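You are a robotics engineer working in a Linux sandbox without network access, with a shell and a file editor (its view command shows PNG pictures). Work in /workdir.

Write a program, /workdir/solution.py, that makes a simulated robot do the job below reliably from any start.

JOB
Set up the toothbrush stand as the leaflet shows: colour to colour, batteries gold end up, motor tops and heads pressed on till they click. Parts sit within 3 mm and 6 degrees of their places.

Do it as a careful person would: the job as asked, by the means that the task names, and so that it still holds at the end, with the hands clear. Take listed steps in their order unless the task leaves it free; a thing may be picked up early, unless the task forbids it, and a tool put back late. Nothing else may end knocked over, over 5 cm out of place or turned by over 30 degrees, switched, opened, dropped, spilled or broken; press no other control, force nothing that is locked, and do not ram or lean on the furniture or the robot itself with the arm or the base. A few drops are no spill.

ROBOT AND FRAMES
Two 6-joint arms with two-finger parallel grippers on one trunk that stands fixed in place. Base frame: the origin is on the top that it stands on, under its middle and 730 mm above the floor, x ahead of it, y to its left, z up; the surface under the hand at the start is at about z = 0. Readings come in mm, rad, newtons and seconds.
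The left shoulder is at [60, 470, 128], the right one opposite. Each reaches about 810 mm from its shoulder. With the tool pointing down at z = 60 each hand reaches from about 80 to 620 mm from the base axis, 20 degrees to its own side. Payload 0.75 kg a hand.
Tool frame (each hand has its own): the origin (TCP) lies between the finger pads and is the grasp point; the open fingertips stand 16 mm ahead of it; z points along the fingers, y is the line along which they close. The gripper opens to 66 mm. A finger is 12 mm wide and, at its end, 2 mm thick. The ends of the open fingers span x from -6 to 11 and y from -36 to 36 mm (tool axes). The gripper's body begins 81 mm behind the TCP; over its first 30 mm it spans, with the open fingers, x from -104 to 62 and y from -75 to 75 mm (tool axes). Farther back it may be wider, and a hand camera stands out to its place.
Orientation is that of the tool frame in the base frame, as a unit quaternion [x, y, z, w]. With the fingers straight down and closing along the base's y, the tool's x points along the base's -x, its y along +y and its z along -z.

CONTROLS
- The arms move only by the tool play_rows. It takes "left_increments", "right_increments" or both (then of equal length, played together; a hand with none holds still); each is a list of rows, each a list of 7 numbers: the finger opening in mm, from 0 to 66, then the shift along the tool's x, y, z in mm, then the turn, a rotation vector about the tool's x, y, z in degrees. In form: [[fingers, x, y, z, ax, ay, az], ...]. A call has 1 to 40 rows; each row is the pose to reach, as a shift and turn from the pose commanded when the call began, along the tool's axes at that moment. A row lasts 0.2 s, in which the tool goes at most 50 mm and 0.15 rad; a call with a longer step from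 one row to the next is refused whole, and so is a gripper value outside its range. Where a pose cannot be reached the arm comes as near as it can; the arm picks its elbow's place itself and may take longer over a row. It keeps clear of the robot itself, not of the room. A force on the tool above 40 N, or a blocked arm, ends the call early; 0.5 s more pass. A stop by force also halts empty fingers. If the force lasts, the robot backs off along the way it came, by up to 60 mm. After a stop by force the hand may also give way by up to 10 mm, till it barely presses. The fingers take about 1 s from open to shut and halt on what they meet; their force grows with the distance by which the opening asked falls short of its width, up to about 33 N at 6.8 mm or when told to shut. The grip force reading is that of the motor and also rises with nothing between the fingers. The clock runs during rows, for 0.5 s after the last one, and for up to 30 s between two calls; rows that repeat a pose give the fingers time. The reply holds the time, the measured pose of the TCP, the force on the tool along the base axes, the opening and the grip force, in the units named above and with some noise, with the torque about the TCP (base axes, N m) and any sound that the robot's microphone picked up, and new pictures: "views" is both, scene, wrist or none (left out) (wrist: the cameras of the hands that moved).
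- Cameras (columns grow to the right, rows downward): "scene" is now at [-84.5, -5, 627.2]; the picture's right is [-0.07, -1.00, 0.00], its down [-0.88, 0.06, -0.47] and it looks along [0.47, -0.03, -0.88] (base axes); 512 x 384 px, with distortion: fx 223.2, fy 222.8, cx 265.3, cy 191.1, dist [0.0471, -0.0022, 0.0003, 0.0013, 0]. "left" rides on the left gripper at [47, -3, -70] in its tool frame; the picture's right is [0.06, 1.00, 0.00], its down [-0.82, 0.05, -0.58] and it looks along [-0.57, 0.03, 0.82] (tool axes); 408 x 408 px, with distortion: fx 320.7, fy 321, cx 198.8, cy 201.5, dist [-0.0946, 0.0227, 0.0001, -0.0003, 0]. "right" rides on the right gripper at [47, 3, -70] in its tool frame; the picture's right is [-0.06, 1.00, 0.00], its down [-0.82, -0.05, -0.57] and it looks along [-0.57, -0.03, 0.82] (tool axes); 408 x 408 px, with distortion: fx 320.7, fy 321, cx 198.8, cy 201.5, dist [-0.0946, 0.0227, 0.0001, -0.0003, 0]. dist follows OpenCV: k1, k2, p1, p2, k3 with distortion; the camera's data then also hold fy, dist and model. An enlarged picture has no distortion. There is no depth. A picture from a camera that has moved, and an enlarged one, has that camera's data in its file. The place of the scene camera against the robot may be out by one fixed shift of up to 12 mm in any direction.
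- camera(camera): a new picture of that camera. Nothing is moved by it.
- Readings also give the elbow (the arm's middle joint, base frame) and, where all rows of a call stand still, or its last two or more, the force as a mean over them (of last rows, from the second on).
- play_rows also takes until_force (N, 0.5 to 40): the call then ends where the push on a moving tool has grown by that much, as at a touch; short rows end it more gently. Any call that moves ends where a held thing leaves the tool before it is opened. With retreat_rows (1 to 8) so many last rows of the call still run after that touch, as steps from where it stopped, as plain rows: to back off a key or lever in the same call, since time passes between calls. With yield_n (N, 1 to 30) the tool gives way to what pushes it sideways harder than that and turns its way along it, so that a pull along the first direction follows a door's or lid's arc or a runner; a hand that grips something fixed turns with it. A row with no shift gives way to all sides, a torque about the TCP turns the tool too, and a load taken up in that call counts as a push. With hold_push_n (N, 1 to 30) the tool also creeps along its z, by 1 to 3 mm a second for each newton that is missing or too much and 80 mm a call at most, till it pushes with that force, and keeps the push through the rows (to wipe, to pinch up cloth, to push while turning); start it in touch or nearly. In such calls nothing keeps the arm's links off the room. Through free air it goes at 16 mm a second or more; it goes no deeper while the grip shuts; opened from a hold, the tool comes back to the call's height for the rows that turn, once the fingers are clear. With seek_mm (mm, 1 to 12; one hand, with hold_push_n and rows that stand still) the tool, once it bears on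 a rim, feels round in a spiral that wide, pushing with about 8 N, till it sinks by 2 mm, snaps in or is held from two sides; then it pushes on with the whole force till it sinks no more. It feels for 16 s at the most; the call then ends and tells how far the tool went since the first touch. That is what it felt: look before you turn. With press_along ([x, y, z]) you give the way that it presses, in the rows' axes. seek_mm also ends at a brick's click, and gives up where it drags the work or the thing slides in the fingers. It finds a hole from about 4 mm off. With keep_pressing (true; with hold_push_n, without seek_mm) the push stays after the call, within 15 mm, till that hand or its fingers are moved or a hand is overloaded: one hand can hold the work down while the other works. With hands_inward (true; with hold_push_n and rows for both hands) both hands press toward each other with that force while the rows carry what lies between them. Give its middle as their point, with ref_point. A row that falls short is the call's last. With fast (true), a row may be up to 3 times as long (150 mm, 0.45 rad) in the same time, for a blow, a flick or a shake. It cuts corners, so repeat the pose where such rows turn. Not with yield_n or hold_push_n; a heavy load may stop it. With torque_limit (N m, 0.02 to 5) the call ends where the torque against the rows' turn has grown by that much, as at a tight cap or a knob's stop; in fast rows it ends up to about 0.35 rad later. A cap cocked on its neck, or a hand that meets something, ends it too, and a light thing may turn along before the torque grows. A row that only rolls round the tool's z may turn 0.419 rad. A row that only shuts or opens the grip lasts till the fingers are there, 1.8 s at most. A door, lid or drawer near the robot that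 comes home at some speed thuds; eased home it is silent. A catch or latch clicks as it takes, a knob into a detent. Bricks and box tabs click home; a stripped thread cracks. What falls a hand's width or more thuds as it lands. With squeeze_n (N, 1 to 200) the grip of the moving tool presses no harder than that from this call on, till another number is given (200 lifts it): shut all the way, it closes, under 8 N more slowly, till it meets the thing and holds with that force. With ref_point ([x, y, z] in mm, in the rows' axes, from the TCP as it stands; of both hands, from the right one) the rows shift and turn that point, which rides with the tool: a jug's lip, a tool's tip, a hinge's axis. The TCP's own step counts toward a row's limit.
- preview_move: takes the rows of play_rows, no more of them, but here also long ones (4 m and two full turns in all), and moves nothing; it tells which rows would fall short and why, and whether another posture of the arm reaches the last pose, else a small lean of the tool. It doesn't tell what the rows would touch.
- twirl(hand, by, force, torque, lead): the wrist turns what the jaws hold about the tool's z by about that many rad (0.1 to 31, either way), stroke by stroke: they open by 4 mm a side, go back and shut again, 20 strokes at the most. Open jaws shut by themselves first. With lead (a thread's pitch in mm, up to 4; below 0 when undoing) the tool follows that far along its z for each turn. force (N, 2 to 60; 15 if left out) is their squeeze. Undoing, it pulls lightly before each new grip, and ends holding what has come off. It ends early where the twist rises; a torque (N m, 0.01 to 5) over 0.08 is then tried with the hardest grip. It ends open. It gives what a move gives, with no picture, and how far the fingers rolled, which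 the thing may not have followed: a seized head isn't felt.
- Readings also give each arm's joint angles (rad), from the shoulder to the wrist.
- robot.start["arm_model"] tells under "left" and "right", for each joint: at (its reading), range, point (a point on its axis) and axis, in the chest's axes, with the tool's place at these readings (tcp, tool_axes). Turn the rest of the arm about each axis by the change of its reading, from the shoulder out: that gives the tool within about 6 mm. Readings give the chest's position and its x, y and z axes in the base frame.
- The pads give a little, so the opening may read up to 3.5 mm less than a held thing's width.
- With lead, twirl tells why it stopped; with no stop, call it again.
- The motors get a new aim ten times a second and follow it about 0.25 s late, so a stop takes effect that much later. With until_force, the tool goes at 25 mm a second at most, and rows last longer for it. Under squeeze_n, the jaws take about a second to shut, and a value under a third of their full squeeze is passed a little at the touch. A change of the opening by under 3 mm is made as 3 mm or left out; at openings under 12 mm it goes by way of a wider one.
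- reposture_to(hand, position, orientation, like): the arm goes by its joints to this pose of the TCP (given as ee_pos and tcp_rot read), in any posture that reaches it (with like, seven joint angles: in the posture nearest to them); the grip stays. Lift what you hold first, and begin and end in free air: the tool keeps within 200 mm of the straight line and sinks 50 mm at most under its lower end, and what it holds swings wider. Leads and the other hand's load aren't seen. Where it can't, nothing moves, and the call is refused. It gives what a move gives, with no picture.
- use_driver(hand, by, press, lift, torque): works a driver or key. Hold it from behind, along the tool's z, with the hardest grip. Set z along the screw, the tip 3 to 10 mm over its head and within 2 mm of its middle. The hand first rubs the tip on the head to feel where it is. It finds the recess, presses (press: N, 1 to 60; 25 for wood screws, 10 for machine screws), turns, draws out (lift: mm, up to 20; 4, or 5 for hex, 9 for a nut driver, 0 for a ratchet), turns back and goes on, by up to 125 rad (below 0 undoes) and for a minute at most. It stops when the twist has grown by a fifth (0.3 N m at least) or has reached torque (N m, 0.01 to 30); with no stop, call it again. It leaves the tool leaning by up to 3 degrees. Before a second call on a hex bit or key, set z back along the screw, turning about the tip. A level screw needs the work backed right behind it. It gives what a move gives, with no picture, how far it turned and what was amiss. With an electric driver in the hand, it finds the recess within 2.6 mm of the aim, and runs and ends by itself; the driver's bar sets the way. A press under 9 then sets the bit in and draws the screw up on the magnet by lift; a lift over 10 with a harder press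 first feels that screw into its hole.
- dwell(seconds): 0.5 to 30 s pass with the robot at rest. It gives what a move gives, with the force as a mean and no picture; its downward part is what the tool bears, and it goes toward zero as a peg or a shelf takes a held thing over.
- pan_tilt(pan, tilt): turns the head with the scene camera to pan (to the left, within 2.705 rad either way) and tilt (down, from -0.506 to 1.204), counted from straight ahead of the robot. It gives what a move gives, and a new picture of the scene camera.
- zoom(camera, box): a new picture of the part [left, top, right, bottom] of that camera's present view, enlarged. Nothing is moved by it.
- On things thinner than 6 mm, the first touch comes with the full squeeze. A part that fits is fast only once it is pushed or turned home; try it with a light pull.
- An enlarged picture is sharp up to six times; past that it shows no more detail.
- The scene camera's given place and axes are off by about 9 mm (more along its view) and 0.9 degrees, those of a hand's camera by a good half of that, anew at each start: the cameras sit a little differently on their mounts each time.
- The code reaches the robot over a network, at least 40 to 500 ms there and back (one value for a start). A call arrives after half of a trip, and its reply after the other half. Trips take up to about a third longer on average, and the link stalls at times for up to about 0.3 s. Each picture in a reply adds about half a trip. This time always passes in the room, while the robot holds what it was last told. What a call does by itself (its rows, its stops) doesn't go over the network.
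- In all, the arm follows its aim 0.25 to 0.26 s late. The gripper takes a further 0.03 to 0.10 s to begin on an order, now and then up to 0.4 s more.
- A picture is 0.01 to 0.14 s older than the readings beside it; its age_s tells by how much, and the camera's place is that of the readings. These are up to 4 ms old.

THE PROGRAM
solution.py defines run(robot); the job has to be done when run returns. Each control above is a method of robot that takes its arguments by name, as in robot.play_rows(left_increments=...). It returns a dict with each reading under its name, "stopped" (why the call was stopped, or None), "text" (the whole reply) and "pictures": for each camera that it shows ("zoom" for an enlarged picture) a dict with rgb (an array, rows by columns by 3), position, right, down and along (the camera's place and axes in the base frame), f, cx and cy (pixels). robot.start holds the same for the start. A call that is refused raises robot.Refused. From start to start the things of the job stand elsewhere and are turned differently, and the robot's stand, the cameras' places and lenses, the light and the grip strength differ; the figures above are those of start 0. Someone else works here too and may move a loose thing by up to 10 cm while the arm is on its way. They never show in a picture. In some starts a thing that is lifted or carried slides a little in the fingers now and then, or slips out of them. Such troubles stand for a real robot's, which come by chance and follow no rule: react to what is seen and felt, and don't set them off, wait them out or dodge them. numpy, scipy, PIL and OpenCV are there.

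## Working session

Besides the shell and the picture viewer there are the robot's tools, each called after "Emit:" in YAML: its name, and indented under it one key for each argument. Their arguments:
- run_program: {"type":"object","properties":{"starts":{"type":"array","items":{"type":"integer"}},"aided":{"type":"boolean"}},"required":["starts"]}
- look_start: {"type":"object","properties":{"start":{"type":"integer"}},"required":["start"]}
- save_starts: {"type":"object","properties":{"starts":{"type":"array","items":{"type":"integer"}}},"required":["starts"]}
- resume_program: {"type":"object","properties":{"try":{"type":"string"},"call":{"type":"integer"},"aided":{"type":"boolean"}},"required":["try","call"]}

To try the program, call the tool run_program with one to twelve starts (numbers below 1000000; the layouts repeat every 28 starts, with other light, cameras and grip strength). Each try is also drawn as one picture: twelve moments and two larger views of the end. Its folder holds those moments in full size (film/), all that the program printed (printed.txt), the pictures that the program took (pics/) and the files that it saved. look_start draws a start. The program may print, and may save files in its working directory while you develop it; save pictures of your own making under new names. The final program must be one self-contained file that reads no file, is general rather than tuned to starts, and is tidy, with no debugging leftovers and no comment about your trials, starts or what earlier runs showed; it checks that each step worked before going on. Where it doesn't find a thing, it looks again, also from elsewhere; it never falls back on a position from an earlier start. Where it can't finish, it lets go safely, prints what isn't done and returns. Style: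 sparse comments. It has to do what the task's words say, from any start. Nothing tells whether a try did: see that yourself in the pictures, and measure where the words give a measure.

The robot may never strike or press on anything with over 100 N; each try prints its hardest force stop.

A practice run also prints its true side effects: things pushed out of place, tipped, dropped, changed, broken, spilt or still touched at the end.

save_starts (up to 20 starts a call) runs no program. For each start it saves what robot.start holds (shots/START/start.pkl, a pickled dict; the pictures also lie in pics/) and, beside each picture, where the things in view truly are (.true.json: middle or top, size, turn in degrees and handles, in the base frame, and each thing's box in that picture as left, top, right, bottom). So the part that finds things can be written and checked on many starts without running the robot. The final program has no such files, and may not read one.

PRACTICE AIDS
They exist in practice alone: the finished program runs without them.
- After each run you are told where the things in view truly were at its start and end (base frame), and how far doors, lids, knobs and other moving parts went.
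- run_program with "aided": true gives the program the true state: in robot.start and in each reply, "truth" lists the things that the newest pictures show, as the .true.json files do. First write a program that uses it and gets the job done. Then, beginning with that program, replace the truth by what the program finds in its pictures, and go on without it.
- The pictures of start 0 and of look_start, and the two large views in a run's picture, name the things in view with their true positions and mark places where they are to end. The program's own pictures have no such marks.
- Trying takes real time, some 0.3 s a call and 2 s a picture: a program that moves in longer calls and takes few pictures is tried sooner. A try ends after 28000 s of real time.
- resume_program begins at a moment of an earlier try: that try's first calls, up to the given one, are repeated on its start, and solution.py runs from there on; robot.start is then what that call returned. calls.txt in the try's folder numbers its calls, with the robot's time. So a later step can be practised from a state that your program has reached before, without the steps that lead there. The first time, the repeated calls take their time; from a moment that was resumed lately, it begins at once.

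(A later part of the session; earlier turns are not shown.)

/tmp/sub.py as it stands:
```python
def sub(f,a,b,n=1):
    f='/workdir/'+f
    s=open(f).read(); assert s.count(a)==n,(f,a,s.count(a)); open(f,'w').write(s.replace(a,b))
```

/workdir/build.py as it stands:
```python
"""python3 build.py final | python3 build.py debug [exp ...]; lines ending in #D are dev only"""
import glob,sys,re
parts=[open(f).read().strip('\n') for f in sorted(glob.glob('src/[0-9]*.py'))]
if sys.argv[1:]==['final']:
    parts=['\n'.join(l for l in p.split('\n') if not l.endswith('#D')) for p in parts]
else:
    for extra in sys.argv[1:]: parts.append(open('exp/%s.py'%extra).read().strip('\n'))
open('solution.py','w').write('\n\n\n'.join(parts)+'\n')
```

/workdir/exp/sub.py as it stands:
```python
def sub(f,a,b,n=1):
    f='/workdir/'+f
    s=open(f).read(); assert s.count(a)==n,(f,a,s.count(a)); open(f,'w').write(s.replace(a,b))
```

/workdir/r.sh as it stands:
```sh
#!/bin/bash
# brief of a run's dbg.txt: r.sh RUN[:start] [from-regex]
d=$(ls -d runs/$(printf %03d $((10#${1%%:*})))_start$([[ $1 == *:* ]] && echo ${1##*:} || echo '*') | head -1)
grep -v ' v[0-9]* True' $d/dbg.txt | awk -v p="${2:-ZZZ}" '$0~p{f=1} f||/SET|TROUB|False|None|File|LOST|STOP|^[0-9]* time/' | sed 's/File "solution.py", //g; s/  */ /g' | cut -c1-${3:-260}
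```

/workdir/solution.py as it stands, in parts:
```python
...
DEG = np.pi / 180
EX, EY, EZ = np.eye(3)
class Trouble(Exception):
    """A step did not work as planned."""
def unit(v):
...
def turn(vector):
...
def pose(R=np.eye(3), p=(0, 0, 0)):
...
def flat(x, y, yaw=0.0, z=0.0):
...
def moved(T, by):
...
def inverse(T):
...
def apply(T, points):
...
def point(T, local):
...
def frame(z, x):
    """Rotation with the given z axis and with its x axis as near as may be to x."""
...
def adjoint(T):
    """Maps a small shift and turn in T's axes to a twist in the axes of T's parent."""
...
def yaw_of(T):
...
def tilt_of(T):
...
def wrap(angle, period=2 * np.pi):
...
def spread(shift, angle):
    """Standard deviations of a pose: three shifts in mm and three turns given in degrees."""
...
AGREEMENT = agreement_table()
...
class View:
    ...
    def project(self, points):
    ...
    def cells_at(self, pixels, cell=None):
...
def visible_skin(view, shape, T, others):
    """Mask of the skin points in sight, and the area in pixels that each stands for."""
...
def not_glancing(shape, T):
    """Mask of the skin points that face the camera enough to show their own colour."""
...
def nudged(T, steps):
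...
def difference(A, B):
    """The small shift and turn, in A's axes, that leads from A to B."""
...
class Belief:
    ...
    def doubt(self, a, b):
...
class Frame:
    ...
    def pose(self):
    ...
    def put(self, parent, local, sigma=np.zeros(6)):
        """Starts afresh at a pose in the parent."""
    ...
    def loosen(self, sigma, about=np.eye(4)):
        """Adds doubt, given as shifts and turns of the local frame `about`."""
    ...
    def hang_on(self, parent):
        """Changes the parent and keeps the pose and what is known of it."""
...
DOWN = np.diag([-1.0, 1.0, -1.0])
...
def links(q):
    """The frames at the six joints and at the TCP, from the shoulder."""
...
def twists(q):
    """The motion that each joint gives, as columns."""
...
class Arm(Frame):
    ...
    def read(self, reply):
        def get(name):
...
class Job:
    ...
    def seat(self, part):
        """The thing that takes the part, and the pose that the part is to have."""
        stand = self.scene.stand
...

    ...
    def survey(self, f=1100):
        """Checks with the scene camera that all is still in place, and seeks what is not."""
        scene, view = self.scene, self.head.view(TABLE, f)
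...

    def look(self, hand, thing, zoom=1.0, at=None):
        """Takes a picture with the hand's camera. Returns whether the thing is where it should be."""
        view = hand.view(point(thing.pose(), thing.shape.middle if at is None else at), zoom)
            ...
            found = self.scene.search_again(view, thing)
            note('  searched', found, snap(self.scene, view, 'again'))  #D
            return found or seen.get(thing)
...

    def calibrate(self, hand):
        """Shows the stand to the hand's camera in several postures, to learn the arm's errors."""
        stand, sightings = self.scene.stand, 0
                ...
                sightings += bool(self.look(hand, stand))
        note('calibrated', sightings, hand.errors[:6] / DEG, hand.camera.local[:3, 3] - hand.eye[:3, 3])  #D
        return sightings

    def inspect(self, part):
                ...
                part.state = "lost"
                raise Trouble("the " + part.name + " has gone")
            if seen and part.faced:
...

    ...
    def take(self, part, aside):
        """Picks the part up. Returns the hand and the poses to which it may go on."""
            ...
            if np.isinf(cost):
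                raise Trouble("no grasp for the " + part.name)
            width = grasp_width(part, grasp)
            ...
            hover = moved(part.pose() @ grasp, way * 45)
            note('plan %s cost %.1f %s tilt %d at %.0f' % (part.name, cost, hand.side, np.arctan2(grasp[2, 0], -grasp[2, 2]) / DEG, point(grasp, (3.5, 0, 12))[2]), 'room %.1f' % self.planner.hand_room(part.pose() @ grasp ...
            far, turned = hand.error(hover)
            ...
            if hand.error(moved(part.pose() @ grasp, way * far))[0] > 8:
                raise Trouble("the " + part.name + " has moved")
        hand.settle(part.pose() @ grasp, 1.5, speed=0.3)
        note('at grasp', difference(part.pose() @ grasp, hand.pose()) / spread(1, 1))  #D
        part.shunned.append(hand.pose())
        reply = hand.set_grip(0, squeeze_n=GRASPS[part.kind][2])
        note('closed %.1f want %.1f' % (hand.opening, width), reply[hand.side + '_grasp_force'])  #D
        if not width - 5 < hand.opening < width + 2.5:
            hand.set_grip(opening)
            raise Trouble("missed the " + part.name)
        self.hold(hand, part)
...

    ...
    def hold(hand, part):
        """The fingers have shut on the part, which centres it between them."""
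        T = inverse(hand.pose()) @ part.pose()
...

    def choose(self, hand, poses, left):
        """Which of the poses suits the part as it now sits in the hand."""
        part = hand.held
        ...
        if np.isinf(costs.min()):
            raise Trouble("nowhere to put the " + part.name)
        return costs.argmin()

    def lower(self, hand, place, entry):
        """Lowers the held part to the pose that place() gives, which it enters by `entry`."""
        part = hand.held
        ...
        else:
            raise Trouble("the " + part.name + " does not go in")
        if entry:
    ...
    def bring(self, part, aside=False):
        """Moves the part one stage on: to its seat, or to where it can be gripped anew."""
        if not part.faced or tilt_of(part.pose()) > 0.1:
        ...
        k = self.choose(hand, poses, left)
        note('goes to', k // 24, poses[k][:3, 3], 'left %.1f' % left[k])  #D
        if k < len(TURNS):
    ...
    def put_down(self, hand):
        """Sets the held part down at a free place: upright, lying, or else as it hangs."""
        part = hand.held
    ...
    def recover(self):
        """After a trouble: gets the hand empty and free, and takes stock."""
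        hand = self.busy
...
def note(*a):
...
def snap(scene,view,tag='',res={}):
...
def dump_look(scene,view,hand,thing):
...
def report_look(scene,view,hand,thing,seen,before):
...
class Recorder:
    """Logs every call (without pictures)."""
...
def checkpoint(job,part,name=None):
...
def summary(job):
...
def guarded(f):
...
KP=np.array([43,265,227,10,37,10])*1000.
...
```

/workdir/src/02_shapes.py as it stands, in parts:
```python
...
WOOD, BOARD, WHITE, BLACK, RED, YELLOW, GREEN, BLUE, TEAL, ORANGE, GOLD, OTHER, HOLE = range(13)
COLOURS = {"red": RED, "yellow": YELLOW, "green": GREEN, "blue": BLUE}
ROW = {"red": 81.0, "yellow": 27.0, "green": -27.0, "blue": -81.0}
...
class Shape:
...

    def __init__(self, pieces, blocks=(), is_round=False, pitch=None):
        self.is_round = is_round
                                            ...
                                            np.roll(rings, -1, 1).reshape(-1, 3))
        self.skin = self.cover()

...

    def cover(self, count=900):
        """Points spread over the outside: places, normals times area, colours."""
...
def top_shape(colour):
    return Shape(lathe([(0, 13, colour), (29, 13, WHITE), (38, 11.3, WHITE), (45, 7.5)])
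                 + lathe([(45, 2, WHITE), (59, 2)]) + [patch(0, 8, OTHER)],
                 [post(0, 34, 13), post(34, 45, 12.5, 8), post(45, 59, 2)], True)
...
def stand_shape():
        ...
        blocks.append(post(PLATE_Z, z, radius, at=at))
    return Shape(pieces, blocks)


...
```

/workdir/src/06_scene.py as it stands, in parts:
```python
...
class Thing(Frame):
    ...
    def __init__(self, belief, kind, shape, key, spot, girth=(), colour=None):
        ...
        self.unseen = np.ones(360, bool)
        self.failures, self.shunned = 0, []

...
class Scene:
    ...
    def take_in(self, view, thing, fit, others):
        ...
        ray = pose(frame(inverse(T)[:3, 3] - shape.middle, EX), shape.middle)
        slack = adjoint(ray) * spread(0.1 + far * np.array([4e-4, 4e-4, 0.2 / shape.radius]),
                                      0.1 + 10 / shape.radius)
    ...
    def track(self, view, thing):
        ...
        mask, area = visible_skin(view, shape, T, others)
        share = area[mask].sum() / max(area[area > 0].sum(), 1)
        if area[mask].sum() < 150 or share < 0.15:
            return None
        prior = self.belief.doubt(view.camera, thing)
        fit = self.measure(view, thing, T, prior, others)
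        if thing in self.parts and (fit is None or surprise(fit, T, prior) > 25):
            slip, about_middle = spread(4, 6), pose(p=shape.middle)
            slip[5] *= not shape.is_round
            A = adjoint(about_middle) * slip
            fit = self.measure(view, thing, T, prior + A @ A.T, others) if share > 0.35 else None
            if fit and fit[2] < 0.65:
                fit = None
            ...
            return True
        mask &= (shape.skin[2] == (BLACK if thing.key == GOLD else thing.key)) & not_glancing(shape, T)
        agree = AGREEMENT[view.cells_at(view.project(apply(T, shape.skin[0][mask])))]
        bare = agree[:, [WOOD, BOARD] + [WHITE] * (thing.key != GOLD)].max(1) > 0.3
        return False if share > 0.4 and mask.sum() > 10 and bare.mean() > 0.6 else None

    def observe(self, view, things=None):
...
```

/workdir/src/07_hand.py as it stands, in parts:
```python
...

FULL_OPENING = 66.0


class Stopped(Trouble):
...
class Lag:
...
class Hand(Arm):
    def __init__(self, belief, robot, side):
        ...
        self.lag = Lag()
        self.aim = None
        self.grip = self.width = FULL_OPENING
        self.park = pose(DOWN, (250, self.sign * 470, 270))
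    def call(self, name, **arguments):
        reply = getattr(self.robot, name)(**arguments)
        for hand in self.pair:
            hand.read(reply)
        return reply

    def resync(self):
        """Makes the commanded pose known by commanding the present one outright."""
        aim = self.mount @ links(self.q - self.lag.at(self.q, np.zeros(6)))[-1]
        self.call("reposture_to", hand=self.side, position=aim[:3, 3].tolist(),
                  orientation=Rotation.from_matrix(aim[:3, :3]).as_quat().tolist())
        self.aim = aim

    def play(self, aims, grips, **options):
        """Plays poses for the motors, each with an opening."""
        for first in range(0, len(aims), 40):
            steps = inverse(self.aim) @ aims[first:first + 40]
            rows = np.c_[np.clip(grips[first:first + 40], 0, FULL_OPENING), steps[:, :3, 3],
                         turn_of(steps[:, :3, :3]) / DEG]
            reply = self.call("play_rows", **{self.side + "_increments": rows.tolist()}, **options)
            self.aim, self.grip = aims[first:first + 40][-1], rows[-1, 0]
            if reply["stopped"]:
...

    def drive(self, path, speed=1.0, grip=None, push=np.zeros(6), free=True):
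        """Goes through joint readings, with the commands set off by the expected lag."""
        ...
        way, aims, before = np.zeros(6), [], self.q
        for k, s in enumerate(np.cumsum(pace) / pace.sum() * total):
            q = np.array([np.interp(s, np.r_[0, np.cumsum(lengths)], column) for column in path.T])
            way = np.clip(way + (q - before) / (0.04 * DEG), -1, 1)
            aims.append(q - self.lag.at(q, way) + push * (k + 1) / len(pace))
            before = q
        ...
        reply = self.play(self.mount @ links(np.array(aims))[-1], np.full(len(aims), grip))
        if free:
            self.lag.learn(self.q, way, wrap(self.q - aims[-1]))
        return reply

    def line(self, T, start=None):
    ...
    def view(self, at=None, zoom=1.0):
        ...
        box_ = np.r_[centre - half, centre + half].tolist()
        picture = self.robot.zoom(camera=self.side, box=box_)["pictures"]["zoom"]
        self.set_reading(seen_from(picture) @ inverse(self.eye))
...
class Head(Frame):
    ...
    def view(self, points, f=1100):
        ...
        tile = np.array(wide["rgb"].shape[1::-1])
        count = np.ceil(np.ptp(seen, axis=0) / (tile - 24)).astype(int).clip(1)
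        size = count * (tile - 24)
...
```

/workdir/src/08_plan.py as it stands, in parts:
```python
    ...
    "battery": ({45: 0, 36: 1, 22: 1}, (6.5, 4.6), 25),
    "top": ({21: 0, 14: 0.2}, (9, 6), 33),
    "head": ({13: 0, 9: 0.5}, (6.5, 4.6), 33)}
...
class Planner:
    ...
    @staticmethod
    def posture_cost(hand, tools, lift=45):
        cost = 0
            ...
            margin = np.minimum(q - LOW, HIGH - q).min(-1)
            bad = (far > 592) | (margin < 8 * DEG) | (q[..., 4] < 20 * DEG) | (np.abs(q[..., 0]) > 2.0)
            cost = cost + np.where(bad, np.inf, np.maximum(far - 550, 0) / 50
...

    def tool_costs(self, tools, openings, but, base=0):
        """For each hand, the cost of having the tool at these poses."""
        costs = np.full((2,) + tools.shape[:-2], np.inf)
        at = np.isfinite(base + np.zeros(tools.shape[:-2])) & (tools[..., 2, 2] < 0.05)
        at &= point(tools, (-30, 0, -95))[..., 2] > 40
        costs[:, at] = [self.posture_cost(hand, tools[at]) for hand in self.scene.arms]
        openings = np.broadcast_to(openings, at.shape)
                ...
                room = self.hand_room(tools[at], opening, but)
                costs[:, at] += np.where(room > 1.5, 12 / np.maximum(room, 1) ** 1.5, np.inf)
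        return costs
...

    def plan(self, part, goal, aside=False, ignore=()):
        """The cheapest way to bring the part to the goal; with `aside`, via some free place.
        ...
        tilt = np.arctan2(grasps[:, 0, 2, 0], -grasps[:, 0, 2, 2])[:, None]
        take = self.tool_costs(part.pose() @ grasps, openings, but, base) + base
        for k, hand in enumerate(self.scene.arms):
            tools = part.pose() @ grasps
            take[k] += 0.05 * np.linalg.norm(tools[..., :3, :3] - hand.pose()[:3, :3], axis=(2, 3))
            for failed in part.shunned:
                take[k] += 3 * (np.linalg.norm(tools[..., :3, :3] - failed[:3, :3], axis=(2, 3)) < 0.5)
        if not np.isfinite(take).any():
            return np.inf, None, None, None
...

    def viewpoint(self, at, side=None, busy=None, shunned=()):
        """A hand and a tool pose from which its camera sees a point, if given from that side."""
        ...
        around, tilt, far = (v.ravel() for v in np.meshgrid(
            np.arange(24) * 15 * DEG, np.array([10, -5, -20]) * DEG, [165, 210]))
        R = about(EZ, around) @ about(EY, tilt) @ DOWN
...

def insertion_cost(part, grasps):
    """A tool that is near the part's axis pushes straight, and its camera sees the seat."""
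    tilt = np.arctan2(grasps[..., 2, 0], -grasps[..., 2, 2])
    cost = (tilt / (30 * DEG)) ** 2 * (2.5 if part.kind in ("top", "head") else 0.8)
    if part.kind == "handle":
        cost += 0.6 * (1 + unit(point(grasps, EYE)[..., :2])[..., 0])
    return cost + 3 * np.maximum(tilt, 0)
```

```bash
cd /workdir; cat > /tmp/p.py <<'E'
exec(open('exp/sub.py').read())
# shapes
sub('src/02_shapes.py','''    def __init__(self, pieces, blocks=(), is_round=False, pitch=None):''','''    def __init__(self, pieces, blocks=(), is_round=False, pitch=None, count=900):''')
sub('src/02_shapes.py','self.skin = self.cover()','self.skin = self.cover(count)')
sub('src/02_shapes.py','def cover(self, count=900):','def cover(self, count):')
sub('src/02_shapes.py','''    return Shape(pieces, blocks)
''','''    return Shape(pieces, blocks, pitch=1.6, count=2400)
''')
sub('src/02_shapes.py','''    return Shape(lathe([(0, 13, colour), (29, 13, WHITE), (38, 11.3, WHITE), (45, 7.5)])
                 + lathe([(45, 2, WHITE), (59, 2)]) + [patch(0, 8, OTHER)],''','''    body = lathe([(0, 12.5, colour), (0.8, 13.2, colour), (28.8, 13.2, WHITE), (38.3, 11.2, WHITE),
                  (45, 7.6)])
    return Shape(body + lathe([(45, 2.1, WHITE), (59, 2.1)]) + [patch(0, 8, OTHER)],''')
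# scene
sub('src/06_scene.py','''np.array([4e-4, 4e-4, 0.2 / shape.radius])''','''np.array([4e-4, 4e-4, 0.3 / shape.radius])''')
sub('src/06_scene.py','''        share = area[mask].sum() / max(area[area > 0].sum(), 1)
        if area[mask].sum() < 150 or share < 0.15:
            return None
        prior = self.belief.doubt(view.camera, thing)
        fit = self.measure(view, thing, T, prior, others)
        if thing in self.parts and (fit is None or surprise(fit, T, prior) > 25):
            slip, about_middle = spread(4, 6), pose(p=shape.middle)
            slip[5] *= not shape.is_round
            A = adjoint(about_middle) * slip
            fit = self.measure(view, thing, T, prior + A @ A.T, others) if share > 0.35 else None
''','''        share, is_part = mask.sum() / max((area > 0).sum(), 1), thing in self.parts
        if area[mask].sum() < 150 or share < (0.15 if is_part else 0.03):
            return None
        prior = self.belief.doubt(view.camera, thing)
        fit = self.measure(view, thing, T, prior, others)
        if fit is None or surprise(fit, T, prior) > 25:
            slip = spread(4, [6, 6, 6 * (not shape.is_round)]) if is_part else spread([4, 4, 0], [0, 0, 2])
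            about_middle = pose(p=shape.middle)
            A = adjoint(about_middle) * slip
            fit = self.measure(view, thing, T, prior + A @ A.T, others) if share > 0.3 else None
''')
# hand
sub('src/07_hand.py','''FULL_OPENING = 66.0
''','''FULL_OPENING = 66.0
STIFFNESS = np.array([87, 265, 227, 45, 75, 25]) * 1000.0  # of the joints, in N mm per rad
''')
sub('src/07_hand.py','''        self.aim = None
        self.grip = self.width''','''        self.aim, self.clicked = None, False
        self.grip = self.width''')
sub('src/07_hand.py','''        reply = getattr(self.robot, name)(**arguments)
        for hand in self.pair:
            hand.read(reply)
        return reply
''','''        try:
            reply = getattr(self.robot, name)(**arguments)
        except self.robot.Refused as refusal:
            self.aim = None
            raise Stopped(refusal) from None
        self.clicked |= any(word in str(reply.get("heard")) for word in ("snap", "click"))
        if name != "zoom":
            for hand in self.pair:
                hand.read(reply)
        return reply
''')
sub('src/07_hand.py','''        """Plays poses for the motors, each with an opening."""
''','''        """Plays poses for the motors, each with an opening."""
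        lead = difference(self.aim, aims[0])
        count = int(max(np.linalg.norm(lead[:3]) / 45, np.linalg.norm(lead[3:]) / 0.14))
        if count:
            shares = np.arange(1, count + 1)[:, None] / (count + 1)
            aims, grips = np.vstack([nudged(self.aim, shares * lead), aims]), np.r_[[self.grip] * count, grips]
''')
sub('src/07_hand.py','''grip=None, push=np.zeros(6), free=True):''','''grip=None, free=True):''')
sub('src/07_hand.py','''        for k, s in enumerate(np.cumsum(pace) / pace.sum() * total):''','''        for s in np.cumsum(pace) / pace.sum() * total:''')
sub('src/07_hand.py','''q - self.lag.at(q, way) + push * (k + 1) / len(pace))''','''q - self.lag.at(q, way))''')
sub('src/07_hand.py','''        if free:
            self.lag.learn(self.q, way, wrap(self.q - aims[-1]))
        return reply
''','''        lag = wrap(self.q - aims[-1])
        if np.abs(lag - self.lag.at(self.q, way)).max() > 4 * DEG:
            note('DESYNC', lag / DEG)  #D
            self.aim = None
        elif free:
            self.lag.learn(self.q, way, lag)
        return reply

    def push(self, q, at, force):
        """Stays at the readings q and bears down on the point `at` with about that force."""
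        motion = twists(q + self.offset())
        lever = motion[2] + np.cross(motion[3:].T, point(inverse(self.parent.pose()), at))[:, 2]
        torque = -force * lever
        aim = q - self.lag.at(q, np.clip(torque / 1000, -1, 1)) + torque / STIFFNESS
        if self.aim is None:
            self.resync()
        self.play(self.mount @ links(np.array([aim] * 3))[-1], [self.grip] * 3)
''')
sub('src/07_hand.py','''picture = self.robot.zoom(camera=self.side, box=box_)''','''picture = self.call("zoom", camera=self.side, box=box_)''')
# plan
sub('src/08_plan.py','''"top": ({21: 0, 14: 0.2}, (9, 6), 33),''','''"top": ({21: 0, 14: 0.2, 54: 4}, (9, 6), 33),''')
sub('src/08_plan.py','''    def posture_cost(hand, tools, lift=45):''','''    def posture_cost(hand, tools, lift=45, slack=0):''')
sub('src/08_plan.py','''bad = (far > 592) | (margin < 8 * DEG) | (q[..., 4] < 20 * DEG) | (np.abs(q[..., 0]) > 2.0)''','''margin = np.minimum(margin, q[..., 4] - 12 * DEG)
            bad = (far > 590 + 2 * slack) | (margin < (8 - slack) * DEG) | (np.abs(q[..., 0]) > 2.0)''')
sub('src/08_plan.py','''    def tool_costs(self, tools, openings, but, base=0):
        """For each hand, the cost of having the tool at these poses."""''','''    def tool_costs(self, tools, openings, but, base=0, slack=0):
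        """For each hand, the cost of having the tool at these poses; `slack` eases the limits."""''')
sub('src/08_plan.py','''(tools[..., 2, 2] < 0.05)
        at &= point(tools, (-30, 0, -95))[..., 2] > 40
        costs[:, at] = [self.posture_cost(hand, tools[at]) for hand in self.scene.arms]''','''(tools[..., 2, 2] < 0.05 + slack / 30)
        at &= point(tools, (-30, 0, -95))[..., 2] > 40 - 2 * slack
        costs[:, at] = [self.posture_cost(hand, tools[at], slack=slack) for hand in self.scene.arms]''')
sub('src/08_plan.py','''np.where(room > 1.5, 12''','''np.where(room > 1.5 - slack, 12''')
s=open('src/08_plan.py').read(); i=s.index('def insertion_cost')
open('src/08_plan.py','w').write(s[:i]+'''def insertion_cost(part, grasps):
    """A tool that is near the part's axis pushes straight, and its camera has to see the seat."""
    tilt = np.arctan2(grasps[..., 2, 0], -grasps[..., 2, 2])
    cost = (tilt / (30 * DEG)) ** 2 * {"top": 2.5, "head": 1.5}.get(part.kind, 0.6)
    x, _, z = np.moveaxis(point(inverse(grasps), -6 * EZ) - EYE, -1, 0)
    cost += (np.maximum(np.abs(np.arctan2(-x, z) - 35 * DEG) - 22 * DEG, 0) / (4 * DEG)) ** 2
    if part.kind == "handle":
        cost += 0.6 * (1 + unit(point(grasps, EYE)[..., :2])[..., 0])
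    if part.kind == "top":
        cost += np.where(point(grasps, (3.5, 0, 12))[..., 2] > 35, np.inf, 0)
    return cost + 3 * np.maximum(tilt, 0)
''')
E
python3 /tmp/p.py
cat > src/09_job.py <<'E'
# The job.

STEPS = (("beaker", "tube"), ("handle",), ("battery",), ("top",), ("head",))
SEAT_Z = {"battery": 42.0, "top": 77.5, "head": 45.0}
ENTRY = {"beaker": 8.0, "tube": 16.0, "handle": 28.0, "battery": 36.0, "top": 14.5, "head": 14.0}
SYMMETRY = {"handle": 2 * np.pi, "head": 2 * np.pi, "tube": np.pi}
SNAPPING = ("top", "head")
TABLE = np.array([[120, -480, 0], [120, 620, 0], [580, -480, 60], [580, 640, 60]])
MAX_TURNS = 10


class Job:
    def __init__(self, robot):
        self.belief = Belief()
        self.hands = [Hand(self.belief, robot, side) for side in ("left", "right")]
        for hand in self.hands:
            hand.pair = self.hands
        self.head = Head(self.belief, robot)
        self.scene = Scene(self.belief, self.head, self.hands)
        self.planner = Planner(self.scene)
        self.busy = None

    def part(self, kind, colour):
        return next((p for p in self.scene.parts if (p.kind, p.colour) == (kind, colour)), None)

    def seat(self, part):
        """The thing that takes the part, and the pose that the part is to have."""
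        stand = self.scene.stand
        if part.kind in SEAT_Z:
            base = self.part("top" if part.kind == "head" else "handle", part.colour or "red")
            at = EZ * SEAT_Z[part.kind]
            T = base.pose() if base.state == "set" else self.seat(base)[1]
        else:
            base, T, spots = stand, stand.pose(), {"beaker": BEAKER_AT, "tube": TUBE_AT}
            at = (*(spots.get(part.kind) or (SOCKET_X, ROW[part.colour])), FLOOR_Z)
        return base, pose(frame(T[:3, 2], stand.pose()[:3, 0]), point(T, at))

    def offset(self, part):
        """How far the part is from its seat: sideways, upward, in tilt and in turn."""
        T = inverse(self.seat(part)[1]) @ part.pose()
        turned = wrap(yaw_of(T), SYMMETRY[part.kind]) if part.kind in SYMMETRY else 0.0
        return np.hypot(*point(T, EZ * ENTRY[part.kind])[:2]), T[2, 3], tilt_of(T), turned

    def is_seated(self, part):
        aside, up, tilt, _ = self.offset(part)
        return aside < 5 and up < 3.5 and tilt < 6 * DEG

    # Looking

    def survey(self):
        """Checks with the scene camera that all is still in place, and seeks what is not."""
        scene, view = self.scene, self.head.view(TABLE)
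        if scene.top is None:
            scene.find_table(view)
        seen = scene.observe(view)
        if scene.stand.state != "lost" and not seen[scene.stand] and scene.search_again(view, scene.stand):
            seen = scene.observe(view)
        for part in scene.parts:
            if seen.get(part) is False and part.state == "loose":
                part.state = "lost"
                note('LOST', part.name)  #D
        for thing in scene.fixtures + scene.parts:
            if thing.state == "lost":
                scene.search(view, thing)
        note('survey', snap(scene, view, '', seen), 'missing', [t.name for t in scene.fixtures + scene.parts if t.state == 'lost'])  #D

    def glance(self):
        """A quick check that no loose part has left its place."""
        loose = [part for part in self.scene.parts if part.state == "loose"]
        view = self.head.view(np.array([point(part.pose(), part.spot) for part in loose]), 600)
        for part in loose:
            if self.scene.has_gone(view, part):
                note('GLANCE', part.name, snap(self.scene, view, 'glance'))  #D
                raise Trouble("the " + part.name + " has been moved")

    def look(self, hand, thing, zoom=1.0, at=None):
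        """Takes a picture with the hand's camera. Returns whether the thing is where it should be."""
        view = hand.view(point(thing.pose(), thing.shape.middle if at is None else at), zoom)
        before = dump_look(self.scene, view, hand, thing)  #D
        if not hand.held and zoom == 1:
            self.scene.see_fingers(view, hand)
        seen = self.scene.observe(view)
        report_look(self.scene, view, hand, thing, seen, before)  #D
        if not seen.get(thing) and thing.state in ("loose", "lost") and thing in self.scene.parts:
            found = self.scene.search_again(view, thing)
            note('  searched', found, snap(self.scene, view, 'again'))  #D
            return found or seen.get(thing)
        return seen.get(thing)

    def confirm(self, hand, part, zoom=1.0, at=None):
        if self.look(hand, part, zoom, at) is False:
            self.lose(part)
            raise Trouble("the " + part.name + " has gone")

    def lose(self, part):
        part.hang_on(None)
        part.state = "lost"
        for hand in self.hands:
            hand.held = None if hand.held is part else hand.held

    def calibrate(self, hand):
        """Shows the stand to the hand's camera in several postures, to learn the arm's errors."""
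        stand = self.scene.stand
        middle = point(stand.pose(), (-10, 0, 20))
        heading = np.arctan2(*(middle - hand.mount[:3, 3])[1::-1])
        for roll, lean, far in ((0, 0, 310), (70, 15, 270), (-70, 15, 270), (0, -15, 290)):
            R = turn(EZ * heading) @ turn(EY * -lean * DEG) @ turn(EZ * roll * DEG) @ DOWN
            T = pose(R, middle - R @ (EYE + far * SIGHT))
            if np.isfinite(self.planner.posture_cost(hand, T, 0)) \
                    and self.planner.hand_room(T, FULL_OPENING) > 18:
                self.travel(hand, T, FULL_OPENING)
                self.look(hand, stand)
        note('calibrated', hand.errors[:6] / DEG, hand.camera.local[:3, 3] - hand.eye[:3, 3])  #D

    def inspect(self, part):
        """Looks at a part from close by, and from more sides until its front is known."""
        tried = []
        for _ in range(4):
            side = None
            if not part.faced and not part.unseen.all():
                side = unit(part.pose()[:3, :3] @ CIRCLE[part.unseen].sum(0))
            elif part.state == "set":
                side = -self.scene.stand.pose()[:3, 0]
            hand, T = self.planner.viewpoint(point(part.pose(), part.spot), side, self.busy, tried)
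            if hand is None or side is not None and side[2] < -0.5:
                return
            self.travel(hand, T, FULL_OPENING)
            tried.append(T)
            seen = self.look(hand, part)
            if seen is False:
                self.lose(part)
                raise Trouble("the " + part.name + " has gone")
            if seen and part.faced:
                return

    def seek(self, part):
        """Looks for a lost part with the hands' cameras: where it was last, then all round."""
        scene, last = self.scene, part.pose()[:3, 3] * [1, 1, 0]
        places = [last] * 2 * int(last.any())
        for thing in scene.known(scene.parts + [scene.leaflet]):
            places += list(apply(thing.pose(), np.array([[50, 60, 0], [50, -60, 0], [-70, 0, 0]])))
        tried = []
        for place in places:
            hand, T = self.planner.viewpoint(place, None, self.busy, tried[-1:], (230, 290))
            if hand:
                self.travel(hand, T, FULL_OPENING)
                tried.append(T)
                view = hand.view()
                scene.observe(view)
                found = scene.search(view, part)
                note('  seek', part.name, found, snap(scene, view, 'seek'))  #D
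                if found:
                    return
        part.turns += MAX_TURNS // 2

    # Moving

    def park(self):
        if self.busy:
            self.travel(self.busy, self.busy.park, FULL_OPENING)
        self.busy = None

    def travel(self, hand, T, opening):
        if self.busy is not hand:
            self.park()
        self.busy = hand
        path = self.planner.route(hand, T, max(opening, hand.opening))
        hand.drive(path, 0.8 if hand.held else 1, None if hand.held else opening)

    def grasp(self, part, plan):
        """Shuts a hand on the part as plan() advises. Returns the hand and the rest of the plan."""
        for attempt in range(3):
            cost, hand, grasp, onward = plan()
            if np.isinf(cost):
                raise Trouble("no grasp for the " + part.name)
            width = grasp_width(part, grasp)
            opening = opening_for(width)
            way = self.planner.way_out(part.pose() @ grasp, opening)
            hover = moved(part.pose() @ grasp, way * 45)
            note('plan %s cost %.1f %s tilt %d at %.0f' % (part.name, cost, hand.side, np.arctan2(grasp[2, 0], -grasp[2, 2]) / DEG, point(grasp, (3.5, 0, 12))[2]), 'room %.1f' % self.planner.hand_room(part.pose() @ grasp, opening, [part]))  #D
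            far, turned = hand.error(hover)
            if far < 10 and turned < 0.1 and abs(hand.grip - opening) < 3:
                break
            self.travel(hand, hover, opening)
            if part.state == "loose" and not attempt:
                self.glance()
            self.confirm(hand, part)
        for far, within in ((18, 2.5), (0, 1.5)):
            hand.settle(moved(part.pose() @ grasp, way * far), within, speed=0.3)
            self.confirm(hand, part, 1.4)
            if hand.error(moved(part.pose() @ grasp, way * far))[0] > 8:
                raise Trouble("the " + part.name + " has moved")
        hand.settle(part.pose() @ grasp, 1.5, speed=0.3)
        note('at grasp', difference(part.pose() @ grasp, hand.pose()) / spread(1, 1))  #D
        part.shunned.append(hand.pose())
        reply = hand.set_grip(0, squeeze_n=GRASPS[part.kind][2])
        note('closed %.1f want %.1f' % (hand.opening, width), reply[hand.side + '_grasp_force'])  #D
        if not max(width - 5, 1) < hand.opening < width + 2.5:
            hand.set_grip(opening)
            raise Trouble("missed the " + part.name)
        self.hold(hand, part)
        return hand, onward

    @staticmethod
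    def hold(hand, part):
        """The fingers have shut on the part, which centres it between them."""
        T = inverse(hand.pose()) @ part.pose()
        height = point(inverse(T), (3.5, 0, 10))[2]
        pinch = pose(frame(T[:3, 2] * [1, 0, 1], np.cross(EY, T[:3, 2])), point(T, EZ * height) * [1, 0, 1])
        R = frame(pinch[:3, 2], T[:3, 0])
        part.put(hand, pose(R, pinch[:3, 3] - R[:, 2] * height))
        part.loosen(spread([1.5, 0.4, 1.5], [1, 3, 0 if part.shape.is_round else 3]),
                    inverse(part.local) @ pinch)
        part.state, hand.held, hand.width, hand.clicked = "held", part, hand.opening, False

    def choose(self, hand, poses, left):
        """Which of the poses suits the part as it now sits in the hand."""
        part = hand.held
        tools = poses @ inverse(part.local)
        opening = opening_for(hand.opening + 1)
        costs = self.planner.tool_costs(tools, opening, [part], left, 3)[self.hands.index(hand)] + left
        costs += 0.05 * np.linalg.norm(tools[:, :3, :3] - hand.pose()[:3, :3], axis=(1, 2))
        if np.isinf(costs.min()):
            raise Trouble("nowhere to put the " + part.name)
        return costs.argmin()

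    def lower(self, hand, place, entry):
        """Lowers the held part to the pose that place() gives, which it enters by `entry`."""
        part = hand.held
        within = 1.0 if entry and part.kind == "head" else 1.8

        def tool(height):
            return place() @ pose(p=EZ * height) @ inverse(part.local)

        def off():
            return difference(place(), part.pose())

        self.travel(hand, tool(entry + 25), hand.opening)
        self.confirm(hand, part)
        for _ in range(6):
            for _ in range(5):
                hand.drive(hand.line(tool(entry + 6)), 0.3)
                self.confirm(hand, part, 1.3, np.zeros(3))
                note(' hover', off() / spread(1, 1))  #D
                if np.hypot(*off()[:2]) < within and np.linalg.norm(off()[3:]) < 1.5 * DEG:
                    break
            hand.drive(hand.line(tool(entry - 8 if entry else -2)), 0.15, free=False)
            note(' entered', off() / spread(1, 1), hand.force)  #D
            if not entry:
                return
            if off()[2] < entry - 3:
                hand.drive(hand.line(tool(1 if part.kind == "battery" else -2)), 0.2, free=False)
                note(' down', off() / spread(1, 1), hand.force)  #D
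                return
            self.seat(part)[0].loosen(spread([0.5, 0.5, 0], [0.3, 0.3, 0.3]))
        raise Trouble("the " + part.name + " does not go in")

    def press(self, hand):
        """Pushes the held part straight down, harder and harder, until it clicks."""
        q, part = hand.q, hand.held
        for force in (6, 10, 14, 18, 23, 29):
            if not hand.clicked:
                hand.push(q, part.pose()[:3, 3], force)
                note(' press', force, difference(self.seat(part)[1], part.pose()) / spread(1, 1), hand.force, 'dq', (hand.q - q) / DEG)  #D

    def release(self, hand, base):
        part, opening = hand.held, opening_for(hand.opening + 1)
        hand.set_grip(opening)
        part.hang_on(base)
        part.loosen(spread(0.7, [1.5, 1.5, 0 if part.shape.is_round else 1.5]))
        part.state, hand.held = "set" if base else "loose", None
        way = self.planner.way_out(hand.pose(), opening)
        hand.drive(hand.line(moved(hand.pose(), way * 45)), 0.4)

    def bring(self, part, aside=False):
        """Moves the part one stage on: to its seat, or to where it can be gripped anew."""
        if not part.faced or tilt_of(part.pose()) > 0.1:
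            self.inspect(part)
        hand, (poses, left) = self.grasp(
            part, lambda: self.planner.plan(part, self.seat(part)[1], aside or not part.faced))
        hand.drive(hand.line(moved(hand.pose(), EZ * 40)), 0.4)
        self.confirm(hand, part, 1.3)
        left[:len(TURNS)] += insertion_cost(part, inverse(part.local))
        k = self.choose(hand, poses, left)
        note('goes to', k // 24, poses[k][:3, 3], 'left %.1f' % left[k])  #D
        if k < len(TURNS):
            self.insert(hand, TURNS[k])
        else:
            self.lower(hand, lambda: poses[k], 0)
            self.release(hand, None)
            self.confirm(hand, part)
        part.shunned.pop()

    def insert(self, hand, turned):
        part = hand.held
        self.lower(hand, lambda: self.seat(part)[1] @ turned, ENTRY[part.kind])
        if part.kind in SNAPPING:
            self.press(hand)
        self.scene.stand.loosen(spread([0.4, 0.4, 0], [0, 0, 0.2]))
        self.release(hand, self.seat(part)[0])
        self.check(hand, part, hand.clicked)

    def check(self, hand, part, clicked):
        """Sees whether the part that was just let go is in its seat."""
        if not self.look(hand, part) and not clicked:
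            self.inspect(part)
        note('SET', part.name, np.divide(self.offset(part), [1, 1, DEG, DEG]), clicked)  #D
        if not (clicked if part.kind in SNAPPING else self.is_seated(part)):
            part.hang_on(None)
            part.state = "loose"
            raise Trouble("the " + part.name + " is not home")

    def twist(self, part, riders):
        """Turns a part in its seat, with the parts that ride on it, until they face the front."""
        def error():
            turns = [self.offset(p)[3] for p in [part] + riders if p.kind in SYMMETRY]
            return (max(turns) + min(turns)) / 2

        hand, _ = self.grasp(part, lambda: self.planner.plan_twist(part))
        for _ in range(3):
            hand.drive(hand.line(part.pose() @ flat(0, 0, -error()) @ inverse(part.local)), 0.2, free=False)
            self.look(hand, part, 1.3)
            note(' twisted', error() / DEG)  #D
            if abs(error()) < DEG:
                break
        self.release(hand, self.scene.stand)
        self.look(hand, part)
        note('TWISTED', part.name, error() / DEG)  #D

    def put_down(self, hand):
        """Sets the held part down at a free place: upright, lying, or else as it hangs."""
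        part = hand.held
        R = part.pose()[:3, :3]
        hanging = pose(R, -EZ * (part.shape.corners @ R[2]).min())
        poses = np.array([(pose(p=spot) @ TURNS, [lying(part, T, spot) for T in TURNS], moved(TURNS @ hanging, spot))
                          for spot in self.planner.spots(part, part.pose())]).reshape(-1, 4, 4)
        left = np.resize(np.repeat([0.0, 4.0, 8.0], len(TURNS)), len(poses))
        place = poses[self.choose(hand, poses, left)]
        self.lower(hand, lambda: place, 0)
        self.release(hand, None)
        self.confirm(hand, part)

    def recover(self):
        """After a trouble: gets the hand empty and free, and takes stock."""
        hand = self.busy
        if hand:
            part = hand.held
            if part and hand.opening < hand.width / 2:
                self.lose(part)
            elif part and (hand.clicked or any(p.parent is part for p in self.scene.parts)):
                self.release(hand, self.seat(part)[0])
            hand.drive(hand.line(moved(hand.pose(), EZ * 45)), 0.4)
            if hand.held:
                self.confirm(hand, part)
                self.put_down(hand)
        self.park()
        self.survey()

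    # Deciding

    def is_due(self, part):
        """Whether all that has to be under the part is in place."""
        below = {"battery": ["handle"], "top": ["handle", "battery"], "head": ["top"]}.get(part.kind, [])
        return all(p and p.state == "set" for p in (self.part(kind, part.colour) for kind in below))

    def due_parts(self):
        """The parts of the first step that is not done and can still be worked at."""
        cells = [p for p in self.scene.parts if p.kind == "battery"]
        filled = [p.colour for p in cells if p.state == "set"]
        empty = [c for c in COLOURS if c not in filled and self.part("handle", c).state == "set"]
        for cell in cells:
            if cell.state != "set":
                cell.colour = empty[0] if empty else None
        for kinds in STEPS:
            parts = [p for p in self.scene.parts if p.kind in kinds and p.state != "set"
                     and p.turns < MAX_TURNS and self.is_due(p)]
            if parts:
                return parts
        return []

    def askew(self):
        """A set part that does not face the front, with the parts that ride on it."""
        for part in self.scene.parts:
            if part.kind in ("handle", "tube") and part.state == "set" and part.turns < MAX_TURNS:
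                riders = [p for p in self.scene.parts if p.state == "set" and part in (p.parent, p.parent.parent)]
                turns = [self.offset(p)[3] for p in [part] + riders if p.kind in SYMMETRY]
                if np.abs(turns).max() > 3.5 * DEG and abs(max(turns) + min(turns)) > 3 * DEG:
                    return part, riders
        return None, []

    def in_the_way(self, part):
        """A loose part that blocks the part's seat, or else one that keeps the hands off it."""
        goal = self.seat(part)[1]
        others = [p for p in self.scene.parts if p is not part and p.state == "loose" and p.turns < MAX_TURNS]
        column = apply(goal, np.vstack([part.shape.skin[0][::3] + EZ * z for z in (0, 30)]))
        for other in others:
            if other.distance(column).min() < 4:
                return other
        return None

    def neighbour_to_move(self, part):
        goal, middle = self.seat(part)[1], point(part.pose(), part.shape.middle)
        others = [p for p in self.scene.parts if p is not part and p.state == "loose" and p.turns < MAX_TURNS]
        gaps = {p: p.distance(np.array([middle, goal[:3, 3]])).min() for p in others}
        near = sorted((p for p in others if gaps[p] < 110), key=gaps.get)
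        for group in [[p] for p in near] + [near] * bool(near):
            if np.isfinite(self.planner.plan(part, goal, ignore=group)[0]):
                for other in group:
                    if np.isfinite(self.planner.plan(other, self.seat(other)[1], True)[0]):
                        return other
        return None

    def step(self):
        """Does the next thing that is to be done. False if there is none."""
        parts = self.due_parts()
        part, riders = self.askew()
        if part:
            checkpoint(self, part)  #D
            part.turns += 2
            self.twist(part, riders)
        elif any(p.state == "loose" for p in parts):
            costs = {p: self.planner.plan(p, self.seat(p)[1])[0] for p in parts if p.state == "loose"}
            part = min(costs, key=lambda p: (bool(self.in_the_way(p)), costs[p], p.turns))
            checkpoint(self, part)  #D
            part.turns += 1
            other = self.in_the_way(part) or np.isinf(costs[part]) and self.neighbour_to_move(part)
            if other:
                note('ASIDE', other.name)  #D
                other.turns += 1
            self.bring(other or part, bool(other))
        elif parts:
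            checkpoint(self, parts[0])  #D
            parts[0].turns += 1
            self.seek(parts[0])
        return bool(part or parts)

    def prepare(self):
        for hand in self.hands:
            hand.drive(hand.line(hand.park))
        self.survey()
        for hand in self.hands:
            self.calibrate(hand)

    def work(self):
        troubles, upset = 0, False
        while troubles < 40:
            try:
                if upset:
                    self.recover()
                upset = False
                if not self.step():
                    return
            except Trouble as trouble:
                note('TROUBLE', trouble)  #D
                troubles, upset = troubles + 1, True


def run(robot):
    job = Job(robot)
    job.prepare()
    job.work()
    job.park()
E
cat > /tmp/p.py <<'E'
exec(open('exp/sub.py').read())
sub('src/06_scene.py','self.failures, self.shunned = 0, []','self.turns, self.shunned = 0, []')
sub('src/06_scene.py','''        mask &= (shape.skin[2] == (BLACK if thing.key == GOLD else thing.key)) & not_glancing(shape, T)
        agree = AGREEMENT[view.cells_at(view.project(apply(T, shape.skin[0][mask])))]
        bare = agree[:, [WOOD, BOARD] + [WHITE] * (thing.key != GOLD)].max(1) > 0.3
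        return False if share > 0.4 and mask.sum() > 10 and bare.mean() > 0.6 else None
''','''        return False if self.has_gone(view, thing) else None

    def has_gone(self, view, thing):
        """Whether the view shows the bare background where the thing should be."""
        shape, T = thing.shape, inverse(view.camera.pose()) @ thing.pose()
        mask, _ = visible_skin(view, shape, T, self.solids(view, thing))
        keyed = (shape.skin[2] == (BLACK if thing.key == GOLD else thing.key)) & not_glancing(shape, T)
        mask &= keyed
        agree = AGREEMENT[view.cells_at(view.project(apply(T, shape.skin[0][mask])))]
        bare = agree[:, [WOOD, BOARD] + [WHITE] * (thing.key != GOLD)].max(1) > 0.3
        return mask.sum() > max(10, 0.4 * keyed.sum()) and bare.mean() > 0.7
''')
sub('src/07_hand.py','''        count = np.ceil(np.ptp(seen, axis=0) / (tile - 24))''','''        count = np.ceil((np.ptp(seen, axis=0) + 60 * (f < 1000)) / (tile - 24))''')
sub('src/08_plan.py','''busy=None, shunned=()):''','''busy=None, shunned=(), ranges=(165, 210)):''')
sub('src/08_plan.py','''* DEG, [165, 210]))''','''* DEG, ranges))''')
sub('src/08_plan.py','''        take = self.tool_costs(part.pose() @ grasps, openings, but, base) + base
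        for k, hand in enumerate(self.scene.arms):
            tools = part.pose() @ grasps
            take[k] += 0.05 * np.linalg.norm(tools[..., :3, :3] - hand.pose()[:3, :3], axis=(2, 3))
            for failed in part.shunned:
                take[k] += 3 * (np.linalg.norm(tools[..., :3, :3] - failed[:3, :3], axis=(2, 3)) < 0.5)
''','''        take = self.taking_costs(part, grasps, base, but)
''')
sub('src/08_plan.py','''    def plan(self, part, goal, aside=False, ignore=()):''','''    def taking_costs(self, part, grasps, base, but):
        """For each hand, the cost of these grasps of the part where it is now."""
        tools = part.pose() @ grasps
        costs = self.tool_costs(tools, opening_for(grasp_width(part, grasps)), but, base) + base

        def apart(T):
            return np.linalg.norm(tools[..., :3, :3] - T[:3, :3], axis=(2, 3))

        costs += [0.05 * apart(hand.pose()) for hand in self.scene.arms]
        return costs + sum(3 * (apart(failed) < 0.5) for failed in part.shunned)

    def plan_twist(self, part):
        """The best grasp for turning a part where it stands, in the form that plan() gives."""
        grasps, base = grasp_table(part)
        costs = self.taking_costs(part, grasps, base, [part]) + 2 * (1 + grasps[..., 2, 2]) \\
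            + (1 + unit(point(grasps, EYE)[..., :2])[..., 0])
        k, v, a = np.unravel_index(costs.argmin(), costs.shape)
        return costs.min(), self.scene.arms[k], grasps[v, a], None

    def plan(self, part, goal, aside=False, ignore=()):''')
E
python3 /tmp/p.py
cat > exp/e8.py <<'E'
def run(robot):
    def f():
        job=Job(Recorder(robot)); job.prepare(); job.work(); job.park(); checkpoint(job,job.scene.stand); summary(job)
    guarded(f)
E
python3 build.py debug e8; python3 -c "import solution"; python3 -m pyflakes solution.py 2>/dev/null | head
```

```text
(no output)
```

```bash
cd /workdir; grep -c 'def ' solution.py; grep -n 'def has_gone\|def plan_twist\|def push\|def glance' solution.py; tail -5 solution.py
```

```text
213
980:    def has_gone(self, view, thing):
1330:    def push(self, q, at, force):
1584:    def plan_twist(self, part):
1796:    def glance(self):

def run(robot):
    def f():
        job=Job(Recorder(robot)); job.prepare(); job.work(); job.park(); checkpoint(job,job.scene.stand); summary(job)
    guarded(f)
```

Emit:
run_program:
  starts: [0]

```text
start 0: the program ran to its end; ended at 1164 s after 628 calls; force stops 0; side effects: tb green motor is still touched; picture: runs/016_start0/film.png
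truly, at the start (base frame, mm): red brush handle middle [258.0, 306.0, 47.0], turned 178.0 degrees; black brush battery middle [202.0, 382.0, 7.0], turned -1.0 degrees; yellow brush handle middle [331.0, 290.0, 47.0], turned -147.0 degrees; black brush battery middle [275.0, 260.0, 33.0], turned -32.0 degrees; green brush handle middle [213.0, 186.0, 47.0], turned 67.0 degrees; black brush battery middle [325.0, 330.0, 33.0], turned 66.0 degrees; blue brush handle middle [292.0, 205.0, 47.0], turned -122.0 degrees; black brush battery middle [249.0, 123.0, 25.0], turned 148.0 degrees; orange rinse beaker middle [355.0, 210.0, 46.0], turned -90.0 degrees; teal toothpaste tube middle [291.0, -271.0, 63.0], turned 25.0 degrees; red motor top middle [404.0, -286.0, 13.0], turned -48.0 degrees; red brush head middle [199.0, -362.0, 41.0], turned -93.0 degrees; yellow motor top middle [330.0, -143.0, 13.0], turned 106.0 degrees; yellow brush head middle [201.0, -308.0, 41.0], turned -93.0 degrees; green motor top middle [402.0, -168.0, 13.0], turned 104.0 degrees; green brush head middle [204.0, -254.0, 41.0], turned -93.0 degrees
truly, at the end (base frame, mm): red brush handle middle [241.0, 61.0, 55.0], turned -93.0 degrees; yellow brush handle middle [241.0, 7.0, 55.0], turned -91.0 degrees; green brush handle middle [241.0, -48.0, 57.0], turned -93.0 degrees; black brush battery middle [241.0, 7.0, 83.0], turned 75.0 degrees; blue brush handle middle [241.0, -101.0, 55.0], turned -89.0 degrees; orange rinse beaker middle [302.0, 34.0, 54.0], turned -93.0 degrees; teal toothpaste tube middle [304.0, -74.0, 71.0], turned -91.0 degrees; red motor top middle [241.0, 61.0, 124.0], turned -145.0 degrees; red brush head middle [199.0, -362.0, 41.0], turned -93.0 degrees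; yellow motor top middle [241.0, 7.0, 124.0], turned 174.0 degrees; yellow brush head middle [201.0, -308.0, 41.0], turned -93.0 degrees; green motor top middle [241.0, -52.0, 126.0], turned -4.0 degrees; green brush head middle [287.0, -14.0, 23.0], turned -82.0 degrees; blue motor top middle [241.0, -101.0, 124.0], turned 70.0 degrees; blue brush head middle [207.0, -200.0, 41.0], turned -93.0 degrees; family toothbrush stand middle [275.0, -20.0, 22.0], turned -90.0 degrees
EXC
```

```bash
cd /workdir; ./r.sh 016 'ZZZ' 330 | head -70
```

```text
52 SET beaker [ 0.2 -3. 1. 0. ] False
73 SET tube [ 2. -0.4 0.2 -5.2] False
108 SET red handle [ 0.3 -0.1 0.1 -0.1] False
128 SET yellow handle [ 0.6 -0.1 0.3 0.1] False
149 SET green handle [ 1. -0.3 1.8 0.2] False
187 SET blue handle [ 0.3 -1.1 0.3 -0.1] False
208 SET battery [ 0.6 -0.3 0.6 0. ] False
228 SET battery [ 0.4 -0.1 1.1 0. ] False
249 SET battery [0.2 0.1 1.2 0. ] False
294 v99 None d [ 0.3 0.2 0.5 0. -0. -0. ] cam 1.5 n9
297 SET battery [1.5 0.8 0.9 0. ] False
355 SET green top [ 0.3 -0.6 0.2 0. ] True
365 v125 None d [0. 0. 0. 0. 0. 0.] cam 0.0 n0
365 searched False 126
405 SET blue top [0.2 0.3 0.4 0. ] True
418 TROUBLE no free way for the right hand
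465 SET yellow top [ 0.7 -0.6 0.1 0. ] True
490 v165 None d [-4.1 1.2 -1.7 -0.5 -0.2 1.2] cam 9.3 n6
490 searched False 166
492 v167 None d [ 1. -0.8 1.5 -0. 0.1 -0.4] cam 3.1 n4
492 searched False 168
494 v169 None d [ 0.2 0.1 0.3 -0. -0. 0. ] cam 0.4 n4
494 searched False 170
497 v171 None d [-0. -0. -0. 0. -0. -0.] cam 5.5 n5
514 SET red top [0.8 0.5 2.1 0. ] True
552 v187 None d [ 0. 0. -0.1 -0. 0. -0. ] cam 0.8 n6
552 TROUBLE no free way for the right hand
554 TROUBLE no free way for the right hand
556 TROUBLE no free way for the right hand
558 TROUBLE no free way for the right hand
560 TROUBLE no free way for the right hand
562 TROUBLE no free way for the right hand
564 TROUBLE no free way for the right hand
566 TROUBLE no free way for the right hand
568 TROUBLE no free way for the right hand
570 TROUBLE no free way for the right hand
572 TROUBLE no free way for the right hand
574 TROUBLE no free way for the right hand
576 TROUBLE no free way for the right hand
578 TROUBLE no free way for the right hand
580 TROUBLE no free way for the right hand
582 TROUBLE no free way for the right hand
584 TROUBLE no free way for the right hand
586 TROUBLE no free way for the right hand
588 TROUBLE no free way for the right hand
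590 TROUBLE no free way for the right hand
592 TROUBLE no free way for the right hand
594 TROUBLE no free way for the right hand
596 TROUBLE no free way for the right hand
598 TROUBLE no free way for the right hand
600 TROUBLE no free way for the right hand
602 TROUBLE no free way for the right hand
604 TROUBLE no free way for the right hand
606 TROUBLE no free way for the right hand
608 TROUBLE no free way for the right hand
610 TROUBLE no free way for the right hand
612 TROUBLE no free way for the right hand
614 TROUBLE no free way for the right hand
616 TROUBLE no free way for the right hand
618 TROUBLE no free way for the right hand
620 TROUBLE no free way for the right hand
622 TROUBLE no free way for the right hand
624 TROUBLE no free way for the right hand
626 TROUBLE no free way for the right hand
628 TROUBLE no free way for the right hand
628 try: f() | line 2260, in f | job=Job(Recorder(robot)); job.prepare(); job.work(); job.park(); checkpoint(job,job.scene.stand); summary(job) | line 1889, in park | self.travel(self.busy, self.busy.park, FULL_OPENING) | line 1896, in travel | path = self.planner.route(hand, T, max(opening, hand.opening)) | line 1684, in route 
628 time 834
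```

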